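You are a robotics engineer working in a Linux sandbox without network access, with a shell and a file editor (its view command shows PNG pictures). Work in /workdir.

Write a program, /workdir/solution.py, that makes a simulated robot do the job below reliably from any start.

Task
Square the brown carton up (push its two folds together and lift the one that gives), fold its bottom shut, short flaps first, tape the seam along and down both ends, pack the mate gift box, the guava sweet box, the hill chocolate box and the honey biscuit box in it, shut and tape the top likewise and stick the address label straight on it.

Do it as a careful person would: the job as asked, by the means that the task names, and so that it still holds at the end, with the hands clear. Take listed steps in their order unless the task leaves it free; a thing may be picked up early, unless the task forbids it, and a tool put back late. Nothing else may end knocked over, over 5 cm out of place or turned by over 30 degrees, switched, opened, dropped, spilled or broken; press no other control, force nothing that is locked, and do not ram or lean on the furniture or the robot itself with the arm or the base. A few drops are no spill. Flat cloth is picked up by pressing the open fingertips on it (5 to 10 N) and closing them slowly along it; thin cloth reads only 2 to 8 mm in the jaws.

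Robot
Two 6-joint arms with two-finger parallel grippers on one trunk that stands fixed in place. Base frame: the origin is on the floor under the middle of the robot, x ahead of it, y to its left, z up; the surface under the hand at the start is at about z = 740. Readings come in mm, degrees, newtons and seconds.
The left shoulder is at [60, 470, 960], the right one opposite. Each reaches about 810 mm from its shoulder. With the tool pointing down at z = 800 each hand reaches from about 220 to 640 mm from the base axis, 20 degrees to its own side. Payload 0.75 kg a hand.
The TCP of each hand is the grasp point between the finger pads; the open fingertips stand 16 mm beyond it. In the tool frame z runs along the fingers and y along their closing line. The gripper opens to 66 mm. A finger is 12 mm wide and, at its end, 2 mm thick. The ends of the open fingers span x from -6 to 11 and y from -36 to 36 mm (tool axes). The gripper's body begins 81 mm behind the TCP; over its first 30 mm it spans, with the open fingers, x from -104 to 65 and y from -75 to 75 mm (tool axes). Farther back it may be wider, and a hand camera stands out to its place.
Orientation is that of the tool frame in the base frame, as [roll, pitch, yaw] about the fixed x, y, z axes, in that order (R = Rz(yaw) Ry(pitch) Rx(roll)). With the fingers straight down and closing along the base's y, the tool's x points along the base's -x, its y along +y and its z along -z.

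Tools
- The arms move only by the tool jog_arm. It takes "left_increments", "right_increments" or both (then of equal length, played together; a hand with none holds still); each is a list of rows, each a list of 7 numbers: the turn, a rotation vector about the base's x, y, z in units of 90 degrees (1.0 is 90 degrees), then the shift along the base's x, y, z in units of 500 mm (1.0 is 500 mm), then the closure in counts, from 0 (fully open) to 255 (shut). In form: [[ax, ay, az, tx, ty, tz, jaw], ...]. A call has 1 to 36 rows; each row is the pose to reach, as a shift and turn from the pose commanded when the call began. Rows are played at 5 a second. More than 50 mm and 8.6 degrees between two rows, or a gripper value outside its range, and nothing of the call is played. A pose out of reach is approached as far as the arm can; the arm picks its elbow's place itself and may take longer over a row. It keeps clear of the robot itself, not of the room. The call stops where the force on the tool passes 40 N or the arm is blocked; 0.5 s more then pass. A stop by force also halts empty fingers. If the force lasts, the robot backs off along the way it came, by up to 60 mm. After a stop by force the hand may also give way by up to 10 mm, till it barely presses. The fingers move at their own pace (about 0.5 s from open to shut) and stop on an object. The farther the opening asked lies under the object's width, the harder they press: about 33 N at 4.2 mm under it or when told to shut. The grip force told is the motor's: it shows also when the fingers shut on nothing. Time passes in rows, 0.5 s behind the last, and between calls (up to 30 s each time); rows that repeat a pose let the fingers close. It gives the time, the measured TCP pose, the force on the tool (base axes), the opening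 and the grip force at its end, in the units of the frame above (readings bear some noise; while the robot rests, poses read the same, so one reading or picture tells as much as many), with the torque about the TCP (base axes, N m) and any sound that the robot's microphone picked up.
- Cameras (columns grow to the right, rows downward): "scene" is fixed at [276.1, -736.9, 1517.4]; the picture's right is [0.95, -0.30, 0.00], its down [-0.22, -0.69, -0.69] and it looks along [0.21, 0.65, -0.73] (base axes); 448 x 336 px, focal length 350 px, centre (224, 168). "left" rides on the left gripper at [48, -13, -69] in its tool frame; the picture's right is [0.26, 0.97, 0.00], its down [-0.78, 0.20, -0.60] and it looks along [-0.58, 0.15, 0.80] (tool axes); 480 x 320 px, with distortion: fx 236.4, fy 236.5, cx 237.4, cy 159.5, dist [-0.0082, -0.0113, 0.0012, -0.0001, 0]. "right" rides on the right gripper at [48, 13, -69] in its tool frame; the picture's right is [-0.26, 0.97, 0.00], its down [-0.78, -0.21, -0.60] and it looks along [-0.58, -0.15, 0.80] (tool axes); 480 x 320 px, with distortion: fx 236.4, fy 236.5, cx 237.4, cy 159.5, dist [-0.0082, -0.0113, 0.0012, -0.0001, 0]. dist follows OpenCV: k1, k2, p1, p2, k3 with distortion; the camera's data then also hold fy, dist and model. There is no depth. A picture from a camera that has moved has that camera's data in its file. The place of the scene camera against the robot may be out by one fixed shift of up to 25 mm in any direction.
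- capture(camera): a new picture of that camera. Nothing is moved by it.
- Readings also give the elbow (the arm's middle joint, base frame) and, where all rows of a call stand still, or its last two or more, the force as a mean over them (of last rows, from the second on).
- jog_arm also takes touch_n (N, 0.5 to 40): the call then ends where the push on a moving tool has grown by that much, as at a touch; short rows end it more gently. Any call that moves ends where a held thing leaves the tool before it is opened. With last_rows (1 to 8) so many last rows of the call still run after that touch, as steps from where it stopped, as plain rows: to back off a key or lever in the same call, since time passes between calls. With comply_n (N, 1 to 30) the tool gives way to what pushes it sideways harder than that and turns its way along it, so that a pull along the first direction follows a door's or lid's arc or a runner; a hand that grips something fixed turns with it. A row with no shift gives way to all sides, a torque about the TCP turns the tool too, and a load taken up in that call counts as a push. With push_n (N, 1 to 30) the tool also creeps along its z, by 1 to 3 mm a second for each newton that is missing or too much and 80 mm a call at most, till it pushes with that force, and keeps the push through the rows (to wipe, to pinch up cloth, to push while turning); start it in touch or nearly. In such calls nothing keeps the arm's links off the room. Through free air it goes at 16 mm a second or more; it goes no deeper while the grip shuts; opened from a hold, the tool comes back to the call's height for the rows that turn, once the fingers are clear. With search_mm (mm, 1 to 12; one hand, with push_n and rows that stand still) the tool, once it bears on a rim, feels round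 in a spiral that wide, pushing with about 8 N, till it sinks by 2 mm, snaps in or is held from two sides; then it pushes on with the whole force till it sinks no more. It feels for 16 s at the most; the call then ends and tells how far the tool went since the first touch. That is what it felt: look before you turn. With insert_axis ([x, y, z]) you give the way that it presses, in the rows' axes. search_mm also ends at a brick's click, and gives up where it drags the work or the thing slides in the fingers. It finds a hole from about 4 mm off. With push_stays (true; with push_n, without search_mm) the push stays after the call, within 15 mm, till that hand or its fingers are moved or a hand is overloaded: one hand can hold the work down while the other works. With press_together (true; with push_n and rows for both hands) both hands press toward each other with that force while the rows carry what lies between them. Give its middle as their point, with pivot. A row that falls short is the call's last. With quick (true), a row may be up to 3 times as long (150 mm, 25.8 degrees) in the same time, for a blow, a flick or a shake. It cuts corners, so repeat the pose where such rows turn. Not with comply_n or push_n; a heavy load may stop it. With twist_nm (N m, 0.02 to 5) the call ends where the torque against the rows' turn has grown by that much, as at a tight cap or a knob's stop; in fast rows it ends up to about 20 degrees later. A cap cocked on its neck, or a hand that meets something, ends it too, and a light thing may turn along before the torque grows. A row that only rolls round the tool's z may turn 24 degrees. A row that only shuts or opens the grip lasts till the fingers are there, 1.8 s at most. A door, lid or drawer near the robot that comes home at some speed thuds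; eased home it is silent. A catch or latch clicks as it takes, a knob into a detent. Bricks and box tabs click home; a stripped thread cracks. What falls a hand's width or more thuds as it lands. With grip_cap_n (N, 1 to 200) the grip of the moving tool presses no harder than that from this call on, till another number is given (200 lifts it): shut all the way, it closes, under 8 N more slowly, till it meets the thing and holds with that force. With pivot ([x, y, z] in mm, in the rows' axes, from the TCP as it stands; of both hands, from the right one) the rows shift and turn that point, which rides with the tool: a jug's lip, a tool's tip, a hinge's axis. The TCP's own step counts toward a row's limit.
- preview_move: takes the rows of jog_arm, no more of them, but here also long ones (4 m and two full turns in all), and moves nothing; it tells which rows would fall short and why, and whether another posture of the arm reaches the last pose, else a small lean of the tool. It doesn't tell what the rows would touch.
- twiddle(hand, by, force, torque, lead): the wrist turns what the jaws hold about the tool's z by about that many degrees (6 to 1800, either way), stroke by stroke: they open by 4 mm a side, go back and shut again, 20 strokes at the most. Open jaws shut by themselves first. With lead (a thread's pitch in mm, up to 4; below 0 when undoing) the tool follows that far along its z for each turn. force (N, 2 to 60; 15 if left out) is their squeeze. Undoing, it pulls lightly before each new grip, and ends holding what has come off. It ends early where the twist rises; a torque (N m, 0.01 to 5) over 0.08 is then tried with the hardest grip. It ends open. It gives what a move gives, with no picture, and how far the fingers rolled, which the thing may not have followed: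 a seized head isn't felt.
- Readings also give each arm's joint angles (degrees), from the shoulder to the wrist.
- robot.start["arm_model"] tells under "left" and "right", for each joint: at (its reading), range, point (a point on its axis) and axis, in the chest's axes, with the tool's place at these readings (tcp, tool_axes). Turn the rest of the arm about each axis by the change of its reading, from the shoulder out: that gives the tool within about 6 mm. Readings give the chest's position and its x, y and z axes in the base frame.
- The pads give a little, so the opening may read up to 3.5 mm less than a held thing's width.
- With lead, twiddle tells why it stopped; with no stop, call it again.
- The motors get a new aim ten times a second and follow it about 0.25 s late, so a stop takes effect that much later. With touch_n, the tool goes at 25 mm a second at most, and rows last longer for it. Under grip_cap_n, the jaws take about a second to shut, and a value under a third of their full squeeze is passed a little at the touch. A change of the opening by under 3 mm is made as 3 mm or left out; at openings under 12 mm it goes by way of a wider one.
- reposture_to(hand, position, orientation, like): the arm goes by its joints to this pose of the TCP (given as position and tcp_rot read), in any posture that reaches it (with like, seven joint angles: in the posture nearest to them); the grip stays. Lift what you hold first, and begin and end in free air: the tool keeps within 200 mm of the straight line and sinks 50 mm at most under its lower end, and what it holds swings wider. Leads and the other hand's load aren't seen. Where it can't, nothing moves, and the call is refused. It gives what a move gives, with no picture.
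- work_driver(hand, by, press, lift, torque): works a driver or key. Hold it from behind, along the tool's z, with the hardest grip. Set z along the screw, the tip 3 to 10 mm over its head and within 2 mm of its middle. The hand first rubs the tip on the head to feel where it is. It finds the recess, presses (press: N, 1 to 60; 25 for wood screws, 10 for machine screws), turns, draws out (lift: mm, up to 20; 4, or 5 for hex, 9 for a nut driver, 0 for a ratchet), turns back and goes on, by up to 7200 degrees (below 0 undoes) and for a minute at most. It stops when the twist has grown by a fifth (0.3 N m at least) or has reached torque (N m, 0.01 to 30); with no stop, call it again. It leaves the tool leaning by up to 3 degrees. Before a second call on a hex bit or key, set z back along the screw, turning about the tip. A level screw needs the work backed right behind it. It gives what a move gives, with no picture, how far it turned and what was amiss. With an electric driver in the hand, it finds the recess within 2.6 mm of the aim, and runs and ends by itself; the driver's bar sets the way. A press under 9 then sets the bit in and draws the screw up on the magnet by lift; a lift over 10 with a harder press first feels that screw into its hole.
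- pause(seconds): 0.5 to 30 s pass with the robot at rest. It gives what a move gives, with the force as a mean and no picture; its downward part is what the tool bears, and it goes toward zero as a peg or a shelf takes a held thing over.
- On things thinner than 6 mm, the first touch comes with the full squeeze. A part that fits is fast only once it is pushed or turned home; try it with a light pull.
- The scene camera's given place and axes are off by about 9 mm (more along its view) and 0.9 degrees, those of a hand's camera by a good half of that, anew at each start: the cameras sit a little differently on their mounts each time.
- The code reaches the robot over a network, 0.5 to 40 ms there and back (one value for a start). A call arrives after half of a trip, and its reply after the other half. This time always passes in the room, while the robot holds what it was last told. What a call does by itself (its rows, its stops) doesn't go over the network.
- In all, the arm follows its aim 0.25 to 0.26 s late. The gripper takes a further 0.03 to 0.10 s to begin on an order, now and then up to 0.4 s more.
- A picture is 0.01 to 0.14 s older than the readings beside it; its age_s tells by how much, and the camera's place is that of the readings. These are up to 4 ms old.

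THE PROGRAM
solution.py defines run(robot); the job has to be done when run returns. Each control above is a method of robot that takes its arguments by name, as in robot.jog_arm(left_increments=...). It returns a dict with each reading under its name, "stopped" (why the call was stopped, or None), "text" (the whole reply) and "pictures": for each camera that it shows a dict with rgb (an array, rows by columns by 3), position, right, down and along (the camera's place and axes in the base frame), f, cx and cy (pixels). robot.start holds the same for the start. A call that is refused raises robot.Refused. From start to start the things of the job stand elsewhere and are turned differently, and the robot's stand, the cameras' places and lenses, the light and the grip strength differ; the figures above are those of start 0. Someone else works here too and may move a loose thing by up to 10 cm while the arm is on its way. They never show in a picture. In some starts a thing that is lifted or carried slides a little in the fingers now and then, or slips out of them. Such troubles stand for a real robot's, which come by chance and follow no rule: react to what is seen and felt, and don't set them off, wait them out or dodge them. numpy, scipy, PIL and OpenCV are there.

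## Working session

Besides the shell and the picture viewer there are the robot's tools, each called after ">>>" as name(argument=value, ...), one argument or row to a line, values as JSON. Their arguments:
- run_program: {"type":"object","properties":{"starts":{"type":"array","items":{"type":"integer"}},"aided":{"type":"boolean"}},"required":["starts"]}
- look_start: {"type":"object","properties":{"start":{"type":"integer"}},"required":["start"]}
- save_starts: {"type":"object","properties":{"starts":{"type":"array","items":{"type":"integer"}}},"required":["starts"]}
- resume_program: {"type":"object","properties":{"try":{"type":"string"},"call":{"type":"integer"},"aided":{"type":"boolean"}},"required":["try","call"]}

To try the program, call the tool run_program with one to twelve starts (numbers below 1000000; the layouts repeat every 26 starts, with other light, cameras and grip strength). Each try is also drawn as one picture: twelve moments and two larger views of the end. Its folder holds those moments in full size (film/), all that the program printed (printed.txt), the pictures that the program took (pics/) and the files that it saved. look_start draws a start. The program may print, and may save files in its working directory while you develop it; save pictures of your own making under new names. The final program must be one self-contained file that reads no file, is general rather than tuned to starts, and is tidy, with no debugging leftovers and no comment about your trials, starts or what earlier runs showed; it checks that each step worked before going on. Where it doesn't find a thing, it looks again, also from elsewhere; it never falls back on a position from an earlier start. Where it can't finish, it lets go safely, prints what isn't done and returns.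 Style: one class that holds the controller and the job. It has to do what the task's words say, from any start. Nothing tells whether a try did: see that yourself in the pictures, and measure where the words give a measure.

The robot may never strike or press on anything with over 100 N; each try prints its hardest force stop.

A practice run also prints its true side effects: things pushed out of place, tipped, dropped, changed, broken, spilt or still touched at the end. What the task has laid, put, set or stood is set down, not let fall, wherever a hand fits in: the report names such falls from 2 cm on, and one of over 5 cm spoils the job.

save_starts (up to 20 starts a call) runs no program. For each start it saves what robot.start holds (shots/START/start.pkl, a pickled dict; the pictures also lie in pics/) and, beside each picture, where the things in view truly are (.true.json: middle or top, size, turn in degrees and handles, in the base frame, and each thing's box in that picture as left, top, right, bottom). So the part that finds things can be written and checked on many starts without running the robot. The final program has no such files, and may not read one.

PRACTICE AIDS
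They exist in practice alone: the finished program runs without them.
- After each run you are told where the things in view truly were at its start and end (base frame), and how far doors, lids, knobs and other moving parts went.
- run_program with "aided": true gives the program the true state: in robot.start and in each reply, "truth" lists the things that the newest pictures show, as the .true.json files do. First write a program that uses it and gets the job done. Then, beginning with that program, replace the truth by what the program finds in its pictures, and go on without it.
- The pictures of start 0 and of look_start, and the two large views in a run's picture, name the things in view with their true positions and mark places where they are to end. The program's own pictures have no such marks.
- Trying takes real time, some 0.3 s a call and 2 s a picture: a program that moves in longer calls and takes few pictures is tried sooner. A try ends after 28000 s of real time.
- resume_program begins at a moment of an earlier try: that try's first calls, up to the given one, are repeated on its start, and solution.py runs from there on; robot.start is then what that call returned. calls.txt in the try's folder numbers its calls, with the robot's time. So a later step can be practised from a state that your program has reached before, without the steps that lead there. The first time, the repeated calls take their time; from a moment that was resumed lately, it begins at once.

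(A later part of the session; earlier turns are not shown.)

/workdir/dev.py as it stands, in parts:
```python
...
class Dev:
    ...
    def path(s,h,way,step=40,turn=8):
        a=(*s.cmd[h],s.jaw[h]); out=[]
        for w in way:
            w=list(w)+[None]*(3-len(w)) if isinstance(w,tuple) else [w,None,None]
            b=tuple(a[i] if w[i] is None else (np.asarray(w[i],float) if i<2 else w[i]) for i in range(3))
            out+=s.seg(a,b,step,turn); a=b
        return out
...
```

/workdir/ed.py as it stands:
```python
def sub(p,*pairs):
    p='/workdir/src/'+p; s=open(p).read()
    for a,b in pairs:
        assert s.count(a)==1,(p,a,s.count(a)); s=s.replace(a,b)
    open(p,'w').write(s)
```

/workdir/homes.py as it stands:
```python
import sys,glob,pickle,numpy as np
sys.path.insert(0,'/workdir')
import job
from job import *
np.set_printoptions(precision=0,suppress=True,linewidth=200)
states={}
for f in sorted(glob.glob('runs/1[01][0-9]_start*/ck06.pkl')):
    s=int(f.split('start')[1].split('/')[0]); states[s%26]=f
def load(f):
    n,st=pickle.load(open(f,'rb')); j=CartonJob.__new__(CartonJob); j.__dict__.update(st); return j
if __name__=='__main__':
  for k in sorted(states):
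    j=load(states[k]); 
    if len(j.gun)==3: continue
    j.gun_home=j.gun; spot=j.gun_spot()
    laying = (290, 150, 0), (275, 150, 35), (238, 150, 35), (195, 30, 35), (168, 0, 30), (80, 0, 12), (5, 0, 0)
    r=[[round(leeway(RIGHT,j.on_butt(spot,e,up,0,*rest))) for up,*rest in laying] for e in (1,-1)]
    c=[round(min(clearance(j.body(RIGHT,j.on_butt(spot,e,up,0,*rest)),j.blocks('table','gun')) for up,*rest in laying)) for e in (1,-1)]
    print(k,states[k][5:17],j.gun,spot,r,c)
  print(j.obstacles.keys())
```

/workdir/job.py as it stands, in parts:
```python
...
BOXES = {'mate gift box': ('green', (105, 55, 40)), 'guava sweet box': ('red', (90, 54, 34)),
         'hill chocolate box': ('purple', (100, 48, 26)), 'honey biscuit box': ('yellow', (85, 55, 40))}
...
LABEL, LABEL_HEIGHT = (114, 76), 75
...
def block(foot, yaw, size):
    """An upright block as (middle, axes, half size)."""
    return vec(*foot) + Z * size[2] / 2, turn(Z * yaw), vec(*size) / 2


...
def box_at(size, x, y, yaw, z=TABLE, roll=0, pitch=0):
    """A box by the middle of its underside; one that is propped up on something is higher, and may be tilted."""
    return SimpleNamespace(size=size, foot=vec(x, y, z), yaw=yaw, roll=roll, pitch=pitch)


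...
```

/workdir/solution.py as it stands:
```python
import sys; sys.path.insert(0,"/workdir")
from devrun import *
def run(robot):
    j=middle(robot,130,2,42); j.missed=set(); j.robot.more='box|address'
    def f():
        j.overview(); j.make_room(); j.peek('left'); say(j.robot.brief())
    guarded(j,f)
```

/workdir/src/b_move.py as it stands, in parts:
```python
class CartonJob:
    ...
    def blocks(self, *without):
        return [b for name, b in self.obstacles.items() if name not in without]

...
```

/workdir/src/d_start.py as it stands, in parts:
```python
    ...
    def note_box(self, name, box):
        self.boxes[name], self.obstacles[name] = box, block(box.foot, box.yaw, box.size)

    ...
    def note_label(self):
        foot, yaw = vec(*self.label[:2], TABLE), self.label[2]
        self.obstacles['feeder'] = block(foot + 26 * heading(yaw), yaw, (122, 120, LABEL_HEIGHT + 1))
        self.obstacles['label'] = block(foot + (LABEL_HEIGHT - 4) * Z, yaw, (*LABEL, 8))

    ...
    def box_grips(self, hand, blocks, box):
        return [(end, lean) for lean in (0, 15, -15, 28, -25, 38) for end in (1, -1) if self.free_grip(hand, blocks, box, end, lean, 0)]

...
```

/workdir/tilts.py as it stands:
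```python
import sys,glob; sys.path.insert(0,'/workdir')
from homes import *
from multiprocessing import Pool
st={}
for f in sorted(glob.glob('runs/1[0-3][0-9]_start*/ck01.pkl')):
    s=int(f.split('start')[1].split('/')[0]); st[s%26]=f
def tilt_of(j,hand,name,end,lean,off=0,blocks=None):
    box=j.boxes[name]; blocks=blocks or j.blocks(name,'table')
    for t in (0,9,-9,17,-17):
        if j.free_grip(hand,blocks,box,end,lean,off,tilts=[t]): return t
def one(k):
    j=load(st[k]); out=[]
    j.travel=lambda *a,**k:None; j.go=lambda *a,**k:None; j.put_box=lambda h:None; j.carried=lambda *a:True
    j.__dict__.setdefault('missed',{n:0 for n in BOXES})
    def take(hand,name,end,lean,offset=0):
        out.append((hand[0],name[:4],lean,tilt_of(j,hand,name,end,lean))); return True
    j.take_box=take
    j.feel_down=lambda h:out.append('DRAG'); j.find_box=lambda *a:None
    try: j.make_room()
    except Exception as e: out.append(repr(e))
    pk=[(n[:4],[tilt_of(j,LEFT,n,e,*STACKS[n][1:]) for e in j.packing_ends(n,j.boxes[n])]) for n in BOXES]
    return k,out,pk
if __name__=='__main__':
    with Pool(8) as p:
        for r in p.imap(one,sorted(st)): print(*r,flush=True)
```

```bash
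cd /workdir && sed -i "s/    j.__dict__.setdefault('missed'.*/    j.missed=set(); j.note_label(); [b.__dict__.update(roll=0,pitch=0) for b in j.boxes.values() if not hasattr(b,'roll')]/" tilts.py && sed -i "s/out.append((hand\[0\],name\[:4\],lean,tilt_of(j,hand,name,end,lean)))/out.append((hand[0],name[:4],end,lean,tilt_of(j,hand,name,end,lean)))/; s/return k,out,pk/return k,out,pk,[tuple(b.foot[:2].round().tolist()) for b in j.boxes.values()]/" tilts.py && python tilts.py > /tmp/before.txt; grep -n "'label'" src/*.py; cat > /tmp/e2.py <<'E'
from ed import sub
sub('d_start.py',("block(foot + (LABEL_HEIGHT - 4) * Z, yaw, (*LABEL, 8))","block(foot + (LABEL_HEIGHT - 20) * Z, yaw, (LABEL[0], LABEL[1] + 16, 24))"))
E
PYTHONPATH=. python /tmp/e2.py && sh build.sh && python tilts.py > /tmp/after.txt; wc -l /tmp/before.txt; diff /tmp/before.txt /tmp/after.txt; python - <<'E'
import sys; sys.path.insert(0,'/workdir')
from homes import *
j=load('runs/130_start110/ck02.pkl'); j.note_label()
name='honey biscuit box'
j.note_box(name, box_at(BOXES[name][1],453.7,71.1,101.9))
box=j.boxes[name]; blocks=j.blocks(name,'table')
print(j.box_grips(LEFT,blocks,box))
E
```

```text
src/d_start.py:99:        self.obstacles['label'] = block(foot + (LABEL_HEIGHT - 4) * Z, yaw, (*LABEL, 8))
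src/i_label.py:17:        self.search(LEFT, 'label', self.seek_label, vec(600, 100, TABLE) if self.label is None else self.label)
26 /tmp/before.txt
8c8
< 7 [('l', 'hone', 1, 0, 0), ('l', 'hill', 1, 15, -9), ('l', 'mate', 1, 0, 0)] [('mate', [0]), ('guav', [0, 0]), ('hill', [0, 0]), ('hone', [0])] [(585.0, 240.0), (359.0, 188.0), (360.0, 300.0), (480.0, 210.0)]
---
> 7 [('l', 'hone', 1, 0, 0), ('l', 'hill', 1, 15, -17), ('l', 'mate', 1, 0, 0)] [('mate', [0]), ('guav', [0, 0]), ('hill', [0, 0]), ('hone', [0])] [(585.0, 240.0), (359.0, 188.0), (360.0, 300.0), (480.0, 210.0)]
[(1, 38)]
```

```bash
cd /workdir && cp job.py solution.py && cp job.py job_132.py && rm -rf src_132 && cp -r src src_132 && python -c "import solution" && python -m pyflakes solution.py 2>/dev/null; wc -l solution.py
```

```text
2013 solution.py
```

>>> run_program(
  starts=[111,112,113,114,115,116,117,118,119,120,121,122],
)

```text
start 111: the program ran to its end; ended at 562 s after 346 calls; force stops 2, the hardest at 46 N; side effects: none; picture: runs/132_start111/film.png
truly, at the start (base frame, mm): brown carton middle [439.0, -205.0, 742.0], turned -92.0 degrees; mate gift box middle [318.0, -27.0, 760.0], turned -4.0 degrees; brown carton inside top [394.0, -203.0, 828.0], turned -92.0 degrees; guava sweet box middle [358.0, 186.0, 757.0], turned -2.0 degrees; hill chocolate box middle [471.0, 8.0, 753.0], turned -81.0 degrees; honey biscuit box middle [355.0, 84.0, 760.0], turned 12.0 degrees; address label middle [572.0, 84.0, 815.0], turned -86.0 degrees; brown carton back wall middle [433.0, -374.0, 752.0], turned to 178.0 degrees (shut 90.0, open 0.0); brown carton back bottom flap middle [339.0, -371.0, 752.0], turned to 0.0 degrees (shut 90.0, open 0.0); brown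 carton front bottom flap middle [345.0, -202.0, 742.0], turned to 0.0 degrees (shut 90.0, open 0.0); brown carton left wall middle [440.0, -170.0, 749.0], turned to 2.0 degrees (shut 90.0, open 0.0); brown carton left bottom flap middle [350.0, -167.0, 749.0], turned to 0.0 degrees (shut 90.0, open 0.0); brown carton back top flap middle [527.0, -378.0, 752.0], turned to 0.0 degrees (shut 90.0, open 0.0); brown carton front top flap middle [533.0, -208.0, 742.0], turned to 0.0 degrees (shut 90.0, open 0.0); brown carton left top flap middle [530.0, -173.0, 749.0], turned to 0.0 degrees (shut 90.0, open 0.0); label feeder middle [598.0, 86.0, 777.0], turned -86.0 degrees
truly, at the end (base frame, mm): brown carton middle [435.0, -4.0, 792.0], turned -21.0 degrees; address label middle [418.0, -41.0, 845.0], turned -110.0 degrees; brown carton back top flap middle [395.0, -128.0, 843.0], turned to 90.2 degrees (shut 90.0, open 0.0); brown carton back wall middle [379.0, -168.0, 792.0], turned to 92.2 degrees (shut 90.0, open 0.0); brown carton left top flap middle [334.0, -57.0, 839.0], turned to 90.0 degrees (shut 90.0, open 0.0); brown carton front top flap middle [420.0, -44.0, 843.0], turned to 90.2 degrees (shut 90.0, open 0.0); brown carton right top flap middle [480.0, -115.0, 839.0], turned to 90.0 degrees (shut 90.0, open 0.0); brown carton left wall middle [293.0, -43.0, 792.0], turned to 87.8 degrees (shut 90.0, open 0.0); brown carton right wall middle [521.0, -129.0, 792.0], turned to 87.8 degrees (shut 90.0, open 0.0)
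truly, parts that move: brown carton back wall turns from 90 (shut) to 0 (open) degrees: 178 at the start, 45 to 178 on the way, 92.2 at the end; brown carton back bottom flap turns from 90 (shut) to 0 (open) degrees: 0 at the start, -5.4 to 90.3 on the way, 90 at the end; brown carton front bottom flap turns from 90 (shut) to 0 (open) degrees: 0 at the start, -6.1 to 90.3 on the way, 90 at the end; brown carton left wall turns from 90 (shut) to 0 (open) degrees: 2 at the start, 2 to 135 on the way, 87.8 at the end; brown carton left bottom flap turns from 90 (shut) to 0 (open) degrees: 0 at the start, 0 to 100.2 on the way, 89.7 at the end; brown carton back top flap turns from 90 (shut) to 0 (open) degrees: 0 at the start, -0.9 to 90.3 on the way, 90.2 at the end; brown carton front top flap turns from 90 (shut) to 0 (open) degrees: 0 at the start, -0.7 to 90.3 on the way, 90.2 at the end; brown carton left top flap turns from 90 (shut) to 0 (open) degrees: 0 at the start, -0.6 to 101.5 on the way, 90 at the end
The carton is packed, taped and labelled.

start 112: the program ran to its end; ended at 640 s after 410 calls; force stops 0; side effects: none; picture: runs/132_start112/film.png
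truly, at the start (base frame, mm): brown carton middle [380.0, -300.0, 742.0], turned -79.0 degrees; mate gift box middle [313.0, -84.0, 760.0], turned 12.0 degrees; brown carton inside top [336.0, -309.0, 828.0], turned -79.0 degrees; guava sweet box middle [387.0, 151.0, 757.0], turned 157.0 degrees; hill chocolate box middle [454.0, -103.0, 753.0], turned -156.0 degrees; honey biscuit box middle [456.0, 20.0, 760.0], turned 30.0 degrees; address label middle [613.0, -59.0, 815.0], turned -62.0 degrees; brown carton back wall middle [413.0, -467.0, 752.0], turned to 178.0 degrees (shut 90.0, open 0.0); brown carton back top flap middle [505.0, -449.0, 752.0], turned to 0.0 degrees (shut 90.0, open 0.0); brown carton back bottom flap middle [321.0, -485.0, 752.0], turned to 0.0 degrees (shut 90.0, open 0.0); brown carton left wall middle [373.0, -266.0, 749.0], turned to 2.0 degrees (shut 90.0, open 0.0); brown carton front top flap middle [472.0, -282.0, 742.0], turned to 0.0 degrees (shut 90.0, open 0.0); brown carton front bottom flap middle [288.0, -318.0, 742.0], turned to 0.0 degrees (shut 90.0, open 0.0); brown carton left top flap middle [462.0, -248.0, 749.0], turned to 0.0 degrees (shut 90.0, open 0.0); brown carton left bottom flap middle [285.0, -283.0, 749.0], turned to 0.0 degrees (shut 90.0, open 0.0); label feeder middle [636.0, -46.0, 777.0], turned -62.0 degrees
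truly, at the end (base frame, mm): brown carton middle [435.0, -37.0, 792.0], turned -28.0 degrees; address label middle [408.0, -63.0, 845.0], turned -113.0 degrees; brown carton back top flap middle [374.0, -153.0, 843.0], turned to 90.0 degrees (shut 90.0, open 0.0); brown carton back wall middle [354.0, -191.0, 792.0], turned to 90.0 degrees (shut 90.0, open 0.0); brown carton right top flap middle [464.0, -151.0, 839.0], turned to 89.8 degrees (shut 90.0, open 0.0); brown carton left top flap middle [325.0, -78.0, 839.0], turned to 89.8 degrees (shut 90.0, open 0.0); brown carton front top flap middle [415.0, -76.0, 843.0], turned to 90.0 degrees (shut 90.0, open 0.0); brown carton right wall middle [502.0, -171.0, 792.0], turned to 90.0 degrees (shut 90.0, open 0.0); brown carton left wall middle [287.0, -57.0, 792.0], turned to 90.0 degrees (shut 90.0, open 0.0)
truly, parts that move: brown carton back wall turns from 90 (shut) to 0 (open) degrees: 178 at the start, 45 to 178 on the way, 90 at the end; brown carton back top flap turns from 90 (shut) to 0 (open) degrees: 0 at the start, -1.3 to 90.2 on the way, 90 at the end; brown carton back bottom flap turns from 90 (shut) to 0 (open) degrees: 0 at the start, -4.8 to 90.2 on the way, 90 at the end; brown carton left wall turns from 90 (shut) to 0 (open) degrees: 2 at the start, 2 to 135 on the way, 90 at the end; brown carton front top flap turns from 90 (shut) to 0 (open) degrees: 0 at the start, -0.1 to 90.1 on the way, 90 at the end; brown carton front bottom flap turns from 90 (shut) to 0 (open) degrees: 0 at the start, -4.9 to 90.1 on the way, 90 at the end; brown carton left top flap turns from 90 (shut) to 0 (open) degrees: 0 at the start, -0.8 to 98.5 on the way, 89.8 at the end; brown carton left bottom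 flap turns from 90 (shut) to 0 (open) degrees: 0 at the start, 0 to 106.8 on the way, 89.7 at the end
The carton is packed, taped and labelled.

start 113: the program ran to its end; ended at 577 s after 361 calls; force stops 0; side effects: none; picture: runs/132_start113/film.png
truly, at the start (base frame, mm): brown carton middle [395.0, -171.0, 742.0], turned -76.0 degrees; mate gift box middle [264.0, 30.0, 760.0], turned 23.0 degrees; brown carton inside top [352.0, -182.0, 828.0], turned -76.0 degrees; guava sweet box middle [378.0, 274.0, 757.0], turned -16.0 degrees; hill chocolate box middle [397.0, 36.0, 753.0], turned 12.0 degrees; honey biscuit box middle [369.0, 173.0, 760.0], turned -35.0 degrees; address label middle [549.0, 110.0, 815.0], turned -85.0 degrees; brown carton left bottom flap middle [300.0, -158.0, 749.0], turned to 0.0 degrees (shut 90.0, open 0.0); brown carton left wall middle [387.0, -137.0, 749.0], turned to 2.0 degrees (shut 90.0, open 0.0); brown carton front bottom flap middle [304.0, -193.0, 742.0], turned to 0.0 degrees (shut 90.0, open 0.0); brown carton left top flap middle [474.0, -116.0, 749.0], turned to 0.0 degrees (shut 90.0, open 0.0); brown carton front top flap middle [486.0, -149.0, 742.0], turned to 0.0 degrees (shut 90.0, open 0.0); brown carton back bottom flap middle [344.0, -359.0, 752.0], turned to 0.0 degrees (shut 90.0, open 0.0); brown carton back wall middle [435.0, -337.0, 752.0], turned to 178.0 degrees (shut 90.0, open 0.0); brown carton right bottom flap middle [356.0, -392.0, 745.0], turned to -0.0 degrees (shut 90.0, open 0.0); brown carton back top flap middle [526.0, -314.0, 752.0], turned to 0.0 degrees (shut 90.0, open 0.0)
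truly, at the end (base frame, mm): brown carton middle [403.0, -6.0, 792.0], turned -21.0 degrees; address label middle [390.0, -41.0, 845.0], turned -111.0 degrees; brown carton back top flap middle [361.0, -130.0, 843.0], turned to 90.2 degrees (shut 90.0, open 0.0); brown carton back wall middle [345.0, -170.0, 792.0], turned to 91.9 degrees (shut 90.0, open 0.0); brown carton front top flap middle [388.0, -47.0, 843.0], turned to 90.2 degrees (shut 90.0, open 0.0); brown carton right top flap middle [447.0, -118.0, 839.0], turned to 90.0 degrees (shut 90.0, open 0.0); brown carton left top flap middle [302.0, -58.0, 839.0], turned to 90.0 degrees (shut 90.0, open 0.0); red tape gun middle [408.0, -550.0, 769.0], turned 27.0 degrees; brown carton left wall middle [261.0, -44.0, 792.0], turned to 88.1 degrees (shut 90.0, open 0.0); brown carton right wall middle [488.0, -133.0, 792.0], turned to 88.1 degrees (shut 90.0, open 0.0); label feeder middle [575.0, 112.0, 777.0], turned -85.0 degrees
truly, parts that move: brown carton left bottom flap turns from 90 (shut) to 0 (open) degrees: 0 at the start, -1.1 to 103.4 on the way, 89.7 at the end; brown carton left wall turns from 90 (shut) to 0 (open) degrees: 2 at the start, 2 to 135 on the way, 88.1 at the end; brown carton front bottom flap turns from 90 (shut) to 0 (open) degrees: 0 at the start, -2.6 to 90.3 on the way, 90 at the end; brown carton left top flap turns from 90 (shut) to 0 (open) degrees: 0 at the start, -0.1 to 97.8 on the way, 90 at the end; brown carton front top flap turns from 90 (shut) to 0 (open) degrees: 0 at the start, 0 to 90.3 on the way, 90.2 at the end; brown carton back bottom flap turns from 90 (shut) to 0 (open) degrees: 0 at the start, -2.5 to 90.2 on the way, 90 at the end; brown carton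 back wall turns from 90 (shut) to 0 (open) degrees: 178 at the start, 45 to 178 on the way, 91.9 at the end; brown carton right bottom flap turns from 90 (shut) to 0 (open) degrees: -0 at the start, -0 to 99.5 on the way, 89.7 at the end
The carton is packed, taped and labelled.

start 114: the program ran to its end; ended at 638 s after 412 calls; force stops 1, the hardest at 44 N; side effects: none; picture: runs/132_start114/film.png
truly, at the start (base frame, mm): brown carton middle [377.0, -176.0, 742.0], turned -60.0 degrees; mate gift box middle [276.0, 67.0, 760.0], turned 119.0 degrees; brown carton inside top [338.0, -198.0, 828.0], turned -60.0 degrees; guava sweet box middle [387.0, 202.0, 757.0], turned 169.0 degrees; hill chocolate box middle [590.0, -94.0, 753.0], turned -45.0 degrees; honey biscuit box middle [415.0, 88.0, 760.0], turned -10.0 degrees; address label middle [577.0, 73.0, 815.0], turned -71.0 degrees; brown carton left wall middle [359.0, -145.0, 749.0], turned to 2.0 degrees (shut 90.0, open 0.0); brown carton left bottom flap middle [281.0, -190.0, 749.0], turned to 0.0 degrees (shut 90.0, open 0.0); brown carton front bottom flap middle [295.0, -222.0, 742.0], turned to 0.0 degrees (shut 90.0, open 0.0); brown carton left top flap middle [437.0, -101.0, 749.0], turned to 0.0 degrees (shut 90.0, open 0.0); brown carton back wall middle [461.0, -323.0, 752.0], turned to 178.0 degrees (shut 90.0, open 0.0); brown carton back bottom flap middle [380.0, -370.0, 752.0], turned to 0.0 degrees (shut 90.0, open 0.0); brown carton front top flap middle [458.0, -129.0, 742.0], turned to 0.0 degrees (shut 90.0, open 0.0); label feeder middle [602.0, 81.0, 777.0], turned -71.0 degrees; brown carton right bottom flap middle [400.0, -398.0,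 745.0], turned to -0.0 degrees (shut 90.0, open 0.0)
truly, at the end (base frame, mm): brown carton middle [437.0, -13.0, 792.0], turned -22.0 degrees; address label middle [417.0, -49.0, 846.0], turned -113.0 degrees; brown carton back top flap middle [388.0, -134.0, 843.0], turned to 90.2 degrees (shut 90.0, open 0.0); brown carton back wall middle [372.0, -174.0, 792.0], turned to 90.2 degrees (shut 90.0, open 0.0); brown carton front top flap middle [420.0, -53.0, 843.0], turned to 89.8 degrees (shut 90.0, open 0.0); brown carton left top flap middle [331.0, -64.0, 839.0], turned to 89.9 degrees (shut 90.0, open 0.0); brown carton right top flap middle [477.0, -123.0, 839.0], turned to 89.9 degrees (shut 90.0, open 0.0); brown carton left wall middle [291.0, -48.0, 792.0], turned to 89.8 degrees (shut 90.0, open 0.0); brown carton right wall middle [517.0, -139.0, 792.0], turned to 89.8 degrees (shut 90.0, open 0.0)
truly, parts that move: brown carton left wall turns from 90 (shut) to 0 (open) degrees: 2 at the start, 2 to 135 on the way, 89.8 at the end; brown carton left bottom flap turns from 90 (shut) to 0 (open) degrees: 0 at the start, -1.7 to 103.4 on the way, 89.7 at the end; brown carton front bottom flap turns from 90 (shut) to 0 (open) degrees: 0 at the start, -4.8 to 90.3 on the way, 90 at the end; brown carton left top flap turns from 90 (shut) to 0 (open) degrees: 0 at the start, 0 to 99.5 on the way, 89.9 at the end; brown carton back wall turns from 90 (shut) to 0 (open) degrees: 178 at the start, 45 to 178 on the way, 90.2 at the end; brown carton back bottom flap turns from 90 (shut) to 0 (open) degrees: 0 at the start, -4.8 to 90.3 on the way, 90 at the end; brown carton front top flap turns from 90 (shut) to 0 (open) degrees: 0 at the start, 0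 to 89.8 on the way, 89.8 at the end; brown carton right bottom flap turns from 90 (shut) to 0 (open) degrees: -0 at the start, -0.4 to 103.6 on the way, 89.7 at the end
The carton is packed, taped and labelled.

start 115: the program ran to its end; ended at 575 s after 358 calls; force stops 0; side effects: none; picture: runs/132_start115/film.png
truly, at the start (base frame, mm): brown carton middle [420.0, -115.0, 742.0], turned -90.0 degrees; mate gift box middle [330.0, 75.0, 760.0], turned 0.0 degrees; brown carton inside top [375.0, -115.0, 828.0], turned -90.0 degrees; guava sweet box middle [341.0, 250.0, 757.0], turned -101.0 degrees; hill chocolate box middle [469.0, 135.0, 753.0], turned 170.0 degrees; honey biscuit box middle [518.0, 261.0, 760.0], turned -157.0 degrees; address label middle [590.0, 130.0, 815.0], turned -90.0 degrees; brown carton left bottom flap middle [330.0, -80.0, 749.0], turned to 0.0 degrees (shut 90.0, open 0.0); brown carton front bottom flap middle [326.0, -115.0, 742.0], turned to 0.0 degrees (shut 90.0, open 0.0); brown carton left wall middle [420.0, -80.0, 749.0], turned to 2.0 degrees (shut 90.0, open 0.0); brown carton back bottom flap middle [326.0, -285.0, 752.0], turned to 0.0 degrees (shut 90.0, open 0.0); brown carton left top flap middle [510.0, -80.0, 749.0], turned to 0.0 degrees (shut 90.0, open 0.0); brown carton front top flap middle [514.0, -115.0, 742.0], turned to 0.0 degrees (shut 90.0, open 0.0); label feeder middle [616.0, 130.0, 777.0], turned -90.0 degrees; brown carton back wall middle [420.0, -285.0, 752.0], turned to 178.0 degrees (shut 90.0, open 0.0); brown carton back top flap middle [514.0, -285.0, 752.0], turned to 0.0 degrees (shut 90.0, open 0.0)
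truly, at the end (base frame, mm): brown carton middle [412.0, -4.0, 792.0], turned -21.0 degrees; address label middle [399.0, -38.0, 845.0], turned -108.0 degrees; brown carton back top flap middle [372.0, -128.0, 843.0], turned to 90.2 degrees (shut 90.0, open 0.0); brown carton back wall middle [357.0, -168.0, 792.0], turned to 92.1 degrees (shut 90.0, open 0.0); brown carton front top flap middle [397.0, -44.0, 843.0], turned to 90.2 degrees (shut 90.0, open 0.0); brown carton right top flap middle [458.0, -115.0, 839.0], turned to 90.0 degrees (shut 90.0, open 0.0); brown carton left top flap middle [311.0, -57.0, 839.0], turned to 90.0 degrees (shut 90.0, open 0.0); brown carton left wall middle [271.0, -43.0, 792.0], turned to 87.9 degrees (shut 90.0, open 0.0); brown carton right wall middle [499.0, -129.0, 792.0], turned to 87.9 degrees (shut 90.0, open 0.0); red tape gun middle [447.0, -549.0, 769.0], turned 10.0 degrees
truly, parts that move: brown carton left bottom flap turns from 90 (shut) to 0 (open) degrees: 0 at the start, -0.5 to 107.7 on the way, 89.7 at the end; brown carton front bottom flap turns from 90 (shut) to 0 (open) degrees: 0 at the start, -3.1 to 90.3 on the way, 90 at the end; brown carton left wall turns from 90 (shut) to 0 (open) degrees: 2 at the start, 2 to 135 on the way, 87.9 at the end; brown carton back bottom flap turns from 90 (shut) to 0 (open) degrees: 0 at the start, -3.1 to 90.1 on the way, 90 at the end; brown carton left top flap turns from 90 (shut) to 0 (open) degrees: 0 at the start, 0 to 101.2 on the way, 90 at the end; brown carton front top flap turns from 90 (shut) to 0 (open) degrees: 0 at the start, -1 to 90.3 on the way, 90.2 at the end; brown carton back wall turns from 90 (shut) to 0 (open) degrees: 178 at the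 start, 45 to 178 on the way, 92.1 at the end; brown carton back top flap turns from 90 (shut) to 0 (open) degrees: 0 at the start, -0.8 to 90.3 on the way, 90.2 at the end
The carton is packed, taped and labelled.

start 116: the program ran to its end; ended at 558 s after 347 calls; force stops 0; side effects: none; picture: runs/132_start116/film.png
truly, at the start (base frame, mm): brown carton middle [496.0, -83.0, 742.0], turned -73.0 degrees; mate gift box middle [337.0, 122.0, 760.0], turned 16.0 degrees; brown carton inside top [453.0, -96.0, 828.0], turned -73.0 degrees; guava sweet box middle [299.0, 292.0, 757.0], turned 13.0 degrees; hill chocolate box middle [510.0, 159.0, 753.0], turned -25.0 degrees; honey biscuit box middle [495.0, 317.0, 760.0], turned 56.0 degrees; address label middle [655.0, 160.0, 815.0], turned -88.0 degrees; brown carton left bottom flap middle [399.0, -75.0, 749.0], turned to 0.0 degrees (shut 90.0, open 0.0); brown carton front bottom flap middle [406.0, -110.0, 742.0], turned to 0.0 degrees (shut 90.0, open 0.0); brown carton left wall middle [485.0, -50.0, 749.0], turned to 2.0 degrees (shut 90.0, open 0.0); brown carton back bottom flap middle [454.0, -273.0, 752.0], turned to 0.0 degrees (shut 90.0, open 0.0); brown carton left top flap middle [572.0, -24.0, 749.0], turned to 0.0 degrees (shut 90.0, open 0.0); brown carton front top flap middle [585.0, -57.0, 742.0], turned to 0.0 degrees (shut 90.0, open 0.0); brown carton back wall middle [544.0, -246.0, 752.0], turned to 178.0 degrees (shut 90.0, open 0.0); label feeder middle [681.0, 161.0, 777.0], turned -88.0 degrees; brown carton back top flap middle [634.0, -219.0, 752.0], turned to 0.0 degrees (shut 90.0, open 0.0)
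truly, at the end (base frame, mm): brown carton middle [410.0, -10.0, 792.0], turned -18.0 degrees; address label middle [394.0, -48.0, 845.0], turned -108.0 degrees; brown carton back top flap middle [372.0, -135.0, 843.0], turned to 90.2 degrees (shut 90.0, open 0.0); brown carton back wall middle [359.0, -176.0, 792.0], turned to 90.8 degrees (shut 90.0, open 0.0); brown carton front top flap middle [397.0, -51.0, 843.0], turned to 90.2 degrees (shut 90.0, open 0.0); brown carton right top flap middle [459.0, -117.0, 839.0], turned to 89.9 degrees (shut 90.0, open 0.0); brown carton left top flap middle [310.0, -68.0, 839.0], turned to 89.9 degrees (shut 90.0, open 0.0); brown carton left wall middle [269.0, -55.0, 792.0], turned to 89.2 degrees (shut 90.0, open 0.0); brown carton right wall middle [500.0, -130.0, 792.0], turned to 89.2 degrees (shut 90.0, open 0.0); red tape gun middle [544.0, -437.0, 769.0], turned 17.0 degrees
truly, parts that move: brown carton left bottom flap turns from 90 (shut) to 0 (open) degrees: 0 at the start, 0 to 101.6 on the way, 89.7 at the end; brown carton front bottom flap turns from 90 (shut) to 0 (open) degrees: 0 at the start, -5 to 90.3 on the way, 90 at the end; brown carton left wall turns from 90 (shut) to 0 (open) degrees: 2 at the start, 2 to 135 on the way, 89.2 at the end; brown carton back bottom flap turns from 90 (shut) to 0 (open) degrees: 0 at the start, -5 to 90.3 on the way, 90 at the end; brown carton left top flap turns from 90 (shut) to 0 (open) degrees: 0 at the start, -0.2 to 100.9 on the way, 89.9 at the end; brown carton front top flap turns from 90 (shut) to 0 (open) degrees: 0 at the start, -0.5 to 90.2 on the way, 90.2 at the end; brown carton back wall turns from 90 (shut) to 0 (open) degrees: 178 at the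 start, 45 to 178 on the way, 90.8 at the end; brown carton back top flap turns from 90 (shut) to 0 (open) degrees: 0 at the start, -0.8 to 90.3 on the way, 90.2 at the end
The carton is packed, taped and labelled.

start 117: the program ran to its end; ended at 549 s after 329 calls; force stops 3, the hardest at 49 N; side effects: guava sweet box was let fall 3 cm into its place; picture: runs/132_start117/film.png
truly, at the start (base frame, mm): brown carton middle [417.0, -67.0, 742.0], turned -90.0 degrees; mate gift box middle [360.0, 134.0, 760.0], turned 50.0 degrees; brown carton inside top [372.0, -67.0, 828.0], turned -90.0 degrees; guava sweet box middle [309.0, 264.0, 757.0], turned -138.0 degrees; hill chocolate box middle [490.0, 172.0, 753.0], turned -16.0 degrees; honey biscuit box middle [434.0, 314.0, 760.0], turned -30.0 degrees; address label middle [613.0, 115.0, 815.0], turned -76.0 degrees; brown carton left bottom flap middle [327.0, -31.0, 749.0], turned to 0.0 degrees (shut 90.0, open 0.0); brown carton front bottom flap middle [323.0, -66.0, 742.0], turned to 0.0 degrees (shut 90.0, open 0.0); brown carton left wall middle [417.0, -32.0, 749.0], turned to 2.0 degrees (shut 90.0, open 0.0); brown carton back bottom flap middle [322.0, -236.0, 752.0], turned to 0.0 degrees (shut 90.0, open 0.0); brown carton back wall middle [416.0, -237.0, 752.0], turned to 178.0 degrees (shut 90.0, open 0.0); brown carton left top flap middle [507.0, -32.0, 749.0], turned to 0.0 degrees (shut 90.0, open 0.0); brown carton front top flap middle [510.0, -67.0, 742.0], turned to 0.0 degrees (shut 90.0, open 0.0); brown carton back top flap middle [509.0, -237.0, 752.0], turned to 0.0 degrees (shut 90.0, open 0.0); label feeder middle [638.0, 121.0, 777.0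], turned -76.0 degrees
truly, at the end (base frame, mm): brown carton middle [378.0, 51.0, 793.0], turned -4.0 degrees; guava sweet box middle [310.0, -73.0, 781.0], turned 176.0 degrees; hill chocolate box middle [490.0, 171.0, 753.0], turned -17.0 degrees; honey biscuit box middle [434.0, 314.0, 760.0], turned -30.0 degrees; address label middle [613.0, 115.0, 815.0], turned -76.0 degrees; brown carton back top flap middle [366.0, -119.0, 886.0], turned to 4.3 degrees (shut 90.0, open 0.0); brown carton left top flap middle [251.0, -26.0, 882.0], turned to 1.3 degrees (shut 90.0, open 0.0); brown carton front top flap middle [378.0, 56.0, 886.0], turned to -6.5 degrees (shut 90.0, open 0.0); brown carton back wall middle [366.0, -122.0, 792.0], turned to 90.3 degrees (shut 90.0, open 0.0); brown carton right top flap middle [492.0, -44.0, 882.0], turned to 1.3 degrees (shut 90.0, open 0.0); brown carton left wall middle [250.0, -26.0, 793.0], turned to 89.7 degrees (shut 90.0, open 0.0); brown carton left bottom flap middle [293.0, -29.0, 746.0], turned to 89.7 degrees (shut 90.0, open 0.0); brown carton front bottom flap middle [375.0, 8.0, 742.0], turned to 89.9 degrees (shut 90.0, open 0.0); brown carton right wall middle [493.0, -44.0, 793.0], turned to 89.7 degrees (shut 90.0, open 0.0); brown carton right bottom flap middle [450.0, -41.0, 746.0], turned to 89.7 degrees (shut 90.0, open 0.0); label feeder middle [638.0, 121.0, 777.0], turned -76.0 degrees
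truly, parts that move: brown carton left bottom flap turns from 90 (shut) to 0 (open) degrees: 0 at the start, 0 to 98.7 on the way, 89.7 at the end; brown carton front bottom flap turns from 90 (shut) to 0 (open) degrees: 0 at the start, -4 to 90.3 on the way, 89.9 at the end; brown carton left wall turns from 90 (shut) to 0 (open) degrees: 2 at the start, 2 to 135 on the way, 89.7 at the end; brown carton back bottom flap turns from 90 (shut) to 0 (open) degrees: 0 at the start, -3.5 to 90.3 on the way, 89.9 at the end; brown carton back wall turns from 90 (shut) to 0 (open) degrees: 178 at the start, 45 to 178 on the way, 90.3 at the end; brown carton left top flap turns from 90 (shut) to 0 (open) degrees: 0 at the start, 0 to 1.4 on the way, 1.3 at the end; brown carton front top flap turns from 90 (shut) to 0 (open) degrees: 0 at the start, -18.8 to 2.9 on the way, -6.5 at the end; brown carton back top flap turns from 90 (shut) to 0 (open) degrees: 0 at the start, -0.9 to 18.5 on the way, 4.3 at the end
Stopped: the guava sweet box does not go into the carton. Not done: pack the boxes, fold the short top flaps, fold the long top flaps, tape the top, stick the label on.

start 118: the program ran to its end; ended at 855 s after 486 calls; force stops 0; side effects: none; picture: runs/132_start118/film.png
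truly, at the start (base frame, mm): mate gift box middle [337.0, 62.0, 760.0], turned -10.0 degrees; brown carton inside top [404.0, -139.0, 828.0], turned -115.0 degrees; guava sweet box middle [323.0, 180.0, 757.0], turned 4.0 degrees; hill chocolate box middle [464.0, 93.0, 753.0], turned -25.0 degrees; honey biscuit box middle [505.0, 211.0, 760.0], turned 21.0 degrees; address label middle [621.0, 104.0, 815.0], turned -74.0 degrees; brown carton front bottom flap middle [359.0, -118.0, 742.0], turned to 0.0 degrees (shut 90.0, open 0.0); brown carton left bottom flap middle [377.0, -88.0, 749.0], turned to 0.0 degrees (shut 90.0, open 0.0); brown carton back bottom flap middle [288.0, -273.0, 752.0], turned to 0.0 degrees (shut 90.0, open 0.0); brown carton left wall middle [459.0, -126.0, 749.0], turned to 2.0 degrees (shut 90.0, open 0.0); brown carton back wall middle [373.0, -312.0, 752.0], turned to 178.0 degrees (shut 90.0, open 0.0); green perch middle [414.0, 920.0, 761.0], turned 0.0 degrees; brown carton left top flap middle [541.0, -163.0, 749.0], turned to 0.0 degrees (shut 90.0, open 0.0); brown carton front top flap middle [529.0, -197.0, 742.0], turned to 0.0 degrees (shut 90.0, open 0.0); brown carton back top flap middle [458.0, -351.0, 752.0], turned to 0.0 degrees (shut 90.0, open 0.0); green perch middle [414.0, 990.0, 761.0], turned 0.0 degrees
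truly, at the end (base frame, mm): brown carton middle [420.0, -10.0, 792.0], turned -20.0 degrees; address label middle [407.0, -50.0, 845.0], turned -108.0 degrees; brown carton back top flap middle [381.0, -135.0, 843.0], turned to 90.2 degrees (shut 90.0, open 0.0); brown carton back wall middle [366.0, -175.0, 792.0], turned to 92.2 degrees (shut 90.0, open 0.0); brown carton front top flap middle [405.0, -51.0, 843.0], turned to 90.2 degrees (shut 90.0, open 0.0); brown carton left top flap middle [320.0, -64.0, 839.0], turned to 89.9 degrees (shut 90.0, open 0.0); brown carton right top flap middle [467.0, -121.0, 839.0], turned to 89.9 degrees (shut 90.0, open 0.0); brown carton left wall middle [279.0, -51.0, 792.0], turned to 87.8 degrees (shut 90.0, open 0.0); red tape gun middle [485.0, -504.0, 769.0], turned 20.0 degrees; brown carton right wall middle [508.0, -135.0, 792.0], turned to 87.8 degrees (shut 90.0, open 0.0)
truly, parts that move: brown carton front bottom flap turns from 90 (shut) to 0 (open) degrees: 0 at the start, -3.9 to 90.3 on the way, 90 at the end; brown carton left bottom flap turns from 90 (shut) to 0 (open) degrees: 0 at the start, 0 to 99.1 on the way, 89.7 at the end; brown carton back bottom flap turns from 90 (shut) to 0 (open) degrees: 0 at the start, -3.4 to 90.3 on the way, 90 at the end; brown carton left wall turns from 90 (shut) to 0 (open) degrees: 2 at the start, 2 to 135 on the way, 87.8 at the end; brown carton back wall turns from 90 (shut) to 0 (open) degrees: 178 at the start, 45 to 178 on the way, 92.2 at the end; brown carton left top flap turns from 90 (shut) to 0 (open) degrees: 0 at the start, -0.3 to 101.5 on the way, 89.9 at the end; brown carton front top flap turns from 90 (shut) to 0 (open) degrees: 0 at the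 start, -0.2 to 90.3 on the way, 90.2 at the end; brown carton back top flap turns from 90 (shut) to 0 (open) degrees: 0 at the start, -0.9 to 90.3 on the way, 90.2 at the end
The carton is packed, taped and labelled.

start 119: the program ran to its end; ended at 570 s after 346 calls; force stops 0; side effects: none; picture: runs/132_start119/film.png
truly, at the start (base frame, mm): brown carton middle [417.0, -163.0, 742.0], turned -95.0 degrees; mate gift box middle [382.0, 14.0, 760.0], turned -8.0 degrees; brown carton inside top [373.0, -159.0, 828.0], turned -95.0 degrees; guava sweet box middle [551.0, 219.0, 757.0], turned -10.0 degrees; hill chocolate box middle [514.0, 15.0, 753.0], turned 5.0 degrees; honey biscuit box middle [433.0, 121.0, 760.0], turned -19.0 degrees; address label middle [630.0, 72.0, 815.0], turned -95.0 degrees; brown carton front bottom flap middle [324.0, -155.0, 742.0], turned to 0.0 degrees (shut 90.0, open 0.0); brown carton left bottom flap middle [330.0, -120.0, 749.0], turned to 0.0 degrees (shut 90.0, open 0.0); brown carton left wall middle [420.0, -128.0, 749.0], turned to 2.0 degrees (shut 90.0, open 0.0); brown carton back bottom flap middle [310.0, -324.0, 752.0], turned to 0.0 degrees (shut 90.0, open 0.0); brown carton back wall middle [403.0, -332.0, 752.0], turned to 178.0 degrees (shut 90.0, open 0.0); brown carton left top flap middle [510.0, -135.0, 749.0], turned to 0.0 degrees (shut 90.0, open 0.0); brown carton front top flap middle [511.0, -170.0, 742.0], turned to 0.0 degrees (shut 90.0, open 0.0); brown carton right bottom flap middle [311.0, -360.0, 745.0], turned to -0.0 degrees (shut 90.0, open 0.0); brown carton right wall middle [400.0, -367.0, 745.0], turned to 2.0 degrees (shut 90.0, open 0.0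)
truly, at the end (base frame, mm): brown carton middle [415.0, -6.0, 792.0], turned -22.0 degrees; address label middle [403.0, -43.0, 845.0], turned -111.0 degrees; brown carton back top flap middle [373.0, -130.0, 843.0], turned to 90.2 degrees (shut 90.0, open 0.0); brown carton back wall middle [357.0, -170.0, 792.0], turned to 92.2 degrees (shut 90.0, open 0.0); brown carton front top flap middle [399.0, -47.0, 843.0], turned to 90.2 degrees (shut 90.0, open 0.0); brown carton left top flap middle [314.0, -58.0, 839.0], turned to 90.0 degrees (shut 90.0, open 0.0); brown carton right top flap middle [459.0, -119.0, 839.0], turned to 90.0 degrees (shut 90.0, open 0.0); brown carton left wall middle [273.0, -43.0, 792.0], turned to 87.8 degrees (shut 90.0, open 0.0); brown carton right wall middle [499.0, -134.0, 792.0], turned to 87.8 degrees (shut 90.0, open 0.0)
truly, parts that move: brown carton front bottom flap turns from 90 (shut) to 0 (open) degrees: 0 at the start, -4.6 to 90.3 on the way, 90 at the end; brown carton left bottom flap turns from 90 (shut) to 0 (open) degrees: 0 at the start, -0.2 to 102.5 on the way, 89.7 at the end; brown carton left wall turns from 90 (shut) to 0 (open) degrees: 2 at the start, 2 to 135 on the way, 87.8 at the end; brown carton back bottom flap turns from 90 (shut) to 0 (open) degrees: 0 at the start, -4.9 to 90.3 on the way, 90 at the end; brown carton back wall turns from 90 (shut) to 0 (open) degrees: 178 at the start, 45 to 178 on the way, 92.2 at the end; brown carton left top flap turns from 90 (shut) to 0 (open) degrees: 0 at the start, -1.5 to 101.7 on the way, 90 at the end; brown carton front top flap turns from 90 (shut) to 0 (open) degrees: 0 at the start, -0.3 to 90.3 on the way, 90.2 at the end; brown carton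 right bottom flap turns from 90 (shut) to 0 (open) degrees: -0 at the start, -0 to 109.9 on the way, 89.7 at the end
The carton is packed, taped and labelled.

start 120: the program ran to its end; ended at 787 s after 436 calls; force stops 0; side effects: none; picture: runs/132_start120/film.png
truly, at the start (base frame, mm): mate gift box middle [247.0, 227.0, 760.0], turned -108.0 degrees; brown carton inside top [275.0, -65.0, 828.0], turned -90.0 degrees; guava sweet box middle [417.0, 314.0, 757.0], turned -87.0 degrees; hill chocolate box middle [356.0, 89.0, 753.0], turned 175.0 degrees; honey biscuit box middle [365.0, 225.0, 760.0], turned 0.0 degrees; address label middle [490.0, 180.0, 815.0], turned -90.0 degrees; brown carton left wall middle [320.0, -30.0, 749.0], turned to 2.0 degrees (shut 90.0, open 0.0); brown carton left bottom flap middle [230.0, -30.0, 749.0], turned to 0.0 degrees (shut 90.0, open 0.0); brown carton front bottom flap middle [226.0, -65.0, 742.0], turned to 0.0 degrees (shut 90.0, open 0.0); label feeder middle [516.0, 180.0, 777.0], turned -90.0 degrees; brown carton left top flap middle [410.0, -30.0, 749.0], turned to 0.0 degrees (shut 90.0, open 0.0); brown carton front top flap middle [414.0, -65.0, 742.0], turned to 0.0 degrees (shut 90.0, open 0.0); brown carton back wall middle [320.0, -235.0, 752.0], turned to 178.0 degrees (shut 90.0, open 0.0); brown carton back bottom flap middle [226.0, -235.0, 752.0], turned to 0.0 degrees (shut 90.0, open 0.0); brown carton back top flap middle [414.0, -235.0, 752.0], turned to 0.0 degrees (shut 90.0, open 0.0)
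truly, at the end (base frame, mm): brown carton middle [401.0, -27.0, 876.0], turned 157.0 degrees; mate gift box middle [247.0, 227.0, 760.0], turned -108.0 degrees; guava sweet box middle [417.0, 314.0, 757.0], turned -87.0 degrees; hill chocolate box middle [328.0, 354.0, 753.0], turned -90.0 degrees; honey biscuit box middle [365.0, 225.0, 760.0], turned 0.0 degrees; address label middle [490.0, 180.0, 815.0], turned -90.0 degrees; brown carton back bottom flap middle [346.0, -155.0, 954.0], turned to 52.4 degrees (shut 90.0, open 0.0); brown carton left bottom flap middle [439.0, -138.0, 925.0], turned to 87.5 degrees (shut 90.0, open 0.0); brown carton front bottom flap middle [387.0, -58.0, 954.0], turned to 52.4 degrees (shut 90.0, open 0.0); brown carton back wall middle [332.0, -186.0, 876.0], turned to 90.1 degrees (shut 90.0, open 0.0); brown carton right bottom flap middle [294.0, -76.0, 925.0], turned to 87.5 degrees (shut 90.0, open 0.0); brown carton left wall middle [478.0, -155.0, 876.0], turned to 89.9 degrees (shut 90.0, open 0.0)
truly, parts that move: brown carton left wall turns from 90 (shut) to 0 (open) degrees: 2 at the start, 2 to 135 on the way, 89.9 at the end; brown carton left bottom flap turns from 90 (shut) to 0 (open) degrees: 0 at the start, -0.7 to 108.3 on the way, 87.5 at the end; brown carton front bottom flap turns from 90 (shut) to 0 (open) degrees: 0 at the start, -2.3 to 90.2 on the way, 52.4 at the end; brown carton left top flap turns from 90 (shut) to 0 (open) degrees: 0 at the start, 0 to 0 on the way, 0 at the end; brown carton front top flap turns from 90 (shut) to 0 (open) degrees: 0 at the start, -4.8 to 1.5 on the way, -1.4 at the end; brown carton back wall turns from 90 (shut) to 0 (open) degrees: 178 at the start,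 45 to 178 on the way, 90.1 at the end; brown carton back bottom flap turns from 90 (shut) to 0 (open) degrees: 0 at the start, -2.4 to 90.3 on the way, 52.4 at the end; brown carton back top flap turns from 90 (shut) to 0 (open) degrees: 0 at the start, -0.7 to 9.2 on the way, 1.4 at the end
Stopped: the tape does not lie all along the seam. Not done: tape the bottom, turn it over, pack the boxes, fold the short top flaps, fold the long top flaps, tape the top, stick the label on.

start 121: the program ran to its end; ended at 550 s after 337 calls; force stops 0; side effects: none; picture: runs/132_start121/film.png
truly, at the start (base frame, mm): brown carton middle [370.0, -215.0, 742.0], turned -90.0 degrees; mate gift box middle [280.0, -25.0, 760.0], turned 0.0 degrees; brown carton inside top [325.0, -215.0, 828.0], turned -90.0 degrees; guava sweet box middle [278.0, 112.0, 757.0], turned -129.0 degrees; hill chocolate box middle [422.0, 80.0, 753.0], turned 162.0 degrees; honey biscuit box middle [446.0, 164.0, 760.0], turned 9.0 degrees; address label middle [540.0, 30.0, 815.0], turned -90.0 degrees; brown carton left wall middle [370.0, -180.0, 749.0], turned to 2.0 degrees (shut 90.0, open 0.0); brown carton left bottom flap middle [280.0, -180.0, 749.0], turned to 0.0 degrees (shut 90.0, open 0.0); brown carton front bottom flap middle [276.0, -215.0, 742.0], turned to 0.0 degrees (shut 90.0, open 0.0); brown carton left top flap middle [460.0, -180.0, 749.0], turned to 0.0 degrees (shut 90.0, open 0.0); brown carton front top flap middle [464.0, -215.0, 742.0], turned to 0.0 degrees (shut 90.0, open 0.0); brown carton back wall middle [370.0, -385.0, 752.0], turned to 178.0 degrees (shut 90.0, open 0.0); brown carton back bottom flap middle [276.0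, -385.0, 752.0], turned to 0.0 degrees (shut 90.0, open 0.0); brown carton back top flap middle [464.0, -385.0, 752.0], turned to 0.0 degrees (shut 90.0, open 0.0); brown carton right wall middle [370.0, -420.0, 745.0], turned to 2.0 degrees (shut 90.0, open 0.0)
truly, at the end (base frame, mm): brown carton middle [413.0, -26.0, 792.0], turned -22.0 degrees; address label middle [401.0, -60.0, 845.0], turned -112.0 degrees; brown carton back top flap middle [369.0, -148.0, 843.0], turned to 90.2 degrees (shut 90.0, open 0.0); brown carton back wall middle [352.0, -188.0, 792.0], turned to 91.8 degrees (shut 90.0, open 0.0); brown carton right top flap middle [455.0, -138.0, 839.0], turned to 89.9 degrees (shut 90.0, open 0.0); brown carton left top flap middle [310.0, -76.0, 839.0], turned to 89.9 degrees (shut 90.0, open 0.0); brown carton front top flap middle [397.0, -66.0, 843.0], turned to 90.1 degrees (shut 90.0, open 0.0); brown carton right wall middle [496.0, -153.0, 792.0], turned to 88.2 degrees (shut 90.0, open 0.0); brown carton left wall middle [270.0, -61.0, 792.0], turned to 88.2 degrees (shut 90.0, open 0.0)
truly, parts that move: brown carton left wall turns from 90 (shut) to 0 (open) degrees: 2 at the start, 2 to 135 on the way, 88.2 at the end; brown carton left bottom flap turns from 90 (shut) to 0 (open) degrees: 0 at the start, -0.2 to 104.3 on the way, 89.7 at the end; brown carton front bottom flap turns from 90 (shut) to 0 (open) degrees: 0 at the start, -3.6 to 90.3 on the way, 90 at the end; brown carton left top flap turns from 90 (shut) to 0 (open) degrees: 0 at the start, 0 to 101.5 on the way, 89.9 at the end; brown carton front top flap turns from 90 (shut) to 0 (open) degrees: 0 at the start, -0.6 to 90.1 on the way, 90.1 at the end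; brown carton back wall turns from 90 (shut) to 0 (open) degrees: 178 at the start, 45 to 178 on the way, 91.8 at the end; brown carton back bottom flap turns from 90 (shut) to 0 (open) degrees: 0 at the start, -3.5 to 90.3 on the way, 90 at the end; brown carton back top flap turns from 90 (shut) to 0 (open) degrees: 0 at the start, -26.5 to 90.3 on the way, 90.2 at the end
The carton is packed, taped and labelled.

start 122: the program ran to its end; ended at 671 s after 367 calls; force stops 0; side effects: none; picture: runs/132_start122/film.png
truly, at the start (base frame, mm): brown carton middle [370.0, -165.0, 742.0], turned -90.0 degrees; mate gift box middle [280.0, 25.0, 760.0], turned 0.0 degrees; brown carton inside top [325.0, -165.0, 828.0], turned -90.0 degrees; guava sweet box middle [318.0, 157.0, 757.0], turned 76.0 degrees; hill chocolate box middle [415.0, 25.0, 753.0], turned 0.0 degrees; honey biscuit box middle [438.0, 138.0, 760.0], turned -57.0 degrees; address label middle [540.0, 80.0, 815.0], turned -90.0 degrees; brown carton left wall middle [370.0, -130.0, 749.0], turned to 2.0 degrees (shut 90.0, open 0.0); brown carton front bottom flap middle [276.0, -165.0, 742.0], turned to 0.0 degrees (shut 90.0, open 0.0); brown carton left bottom flap middle [280.0, -130.0, 749.0], turned to 0.0 degrees (shut 90.0, open 0.0); brown carton back wall middle [370.0, -335.0, 752.0], turned to 178.0 degrees (shut 90.0, open 0.0); brown carton left top flap middle [460.0, -130.0, 749.0], turned to 0.0 degrees (shut 90.0, open 0.0); brown carton front top flap middle [464.0, -165.0, 742.0], turned to 0.0 degrees (shut 90.0, open 0.0); brown carton back bottom flap middle [276.0, -335.0, 752.0], turned to 0.0 degrees (shut 90.0, open 0.0); brown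 carton back top flap middle [464.0, -335.0, 752.0], turned to 0.0 degrees (shut 90.0, open 0.0); label feeder middle [566.0, 80.0, 777.0], turned -90.0 degrees
truly, at the end (base frame, mm): brown carton middle [422.0, -32.0, 876.0], turned 155.0 degrees; mate gift box middle [518.0, 237.0, 760.0], turned 90.0 degrees; brown carton inside top [385.0, -111.0, 921.0], turned 155.0 degrees; guava sweet box middle [318.0, 157.0, 757.0], turned 76.0 degrees; hill chocolate box middle [369.0, 282.0, 753.0], turned 75.0 degrees; honey biscuit box middle [428.0, 146.0, 760.0], turned -90.0 degrees; address label middle [540.0, 80.0, 815.0], turned -90.0 degrees; brown carton back bottom flap middle [361.0, -148.0, 927.0], turned to 90.0 degrees (shut 90.0, open 0.0); brown carton back wall middle [343.0, -187.0, 876.0], turned to 92.3 degrees (shut 90.0, open 0.0); brown carton left bottom flap middle [454.0, -142.0, 923.0], turned to 89.8 degrees (shut 90.0, open 0.0); brown carton right bottom flap middle [310.0, -78.0, 923.0], turned to 89.8 degrees (shut 90.0, open 0.0); brown carton front bottom flap middle [404.0, -72.0, 927.0], turned to 90.0 degrees (shut 90.0, open 0.0); brown carton left wall middle [493.0, -161.0, 876.0], turned to 87.7 degrees (shut 90.0, open 0.0)
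truly, parts that move: brown carton left wall turns from 90 (shut) to 0 (open) degrees: 2 at the start, 2 to 135 on the way, 87.7 at the end; brown carton front bottom flap turns from 90 (shut) to 0 (open) degrees: 0 at the start, -3.2 to 90.3 on the way, 90 at the end; brown carton left bottom flap turns from 90 (shut) to 0 (open) degrees: 0 at the start, -1.8 to 105.8 on the way, 89.8 at the end; brown carton back wall turns from 90 (shut) to 0 (open) degrees: 178 at the start, 45 to 178 on the way, 92.3 at the end; brown carton left top flap turns from 90 (shut) to 0 (open) degrees: 0 at the start, 0 to 0 on the way, 0 at the end; brown carton front top flap turns from 90 (shut) to 0 (open) degrees: 0 at the start, -1.5 to 1.9 on the way, 0.1 at the end; brown carton back bottom flap turns from 90 (shut) to 0 (open) degrees: 0 at the start, -3.6 to 90.3 on the way, 90 at the end; brown carton back top flap turns from 90 (shut) to 0 (open) degrees: 0 at the start, -0.2 to 8.2 on the way, 1.9 at the end
Stopped: the tape does not lie all along the seam. Not done: tape the bottom, turn it over, pack the boxes, fold the short top flaps, fold the long top flaps, tape the top, stick the label on.
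```

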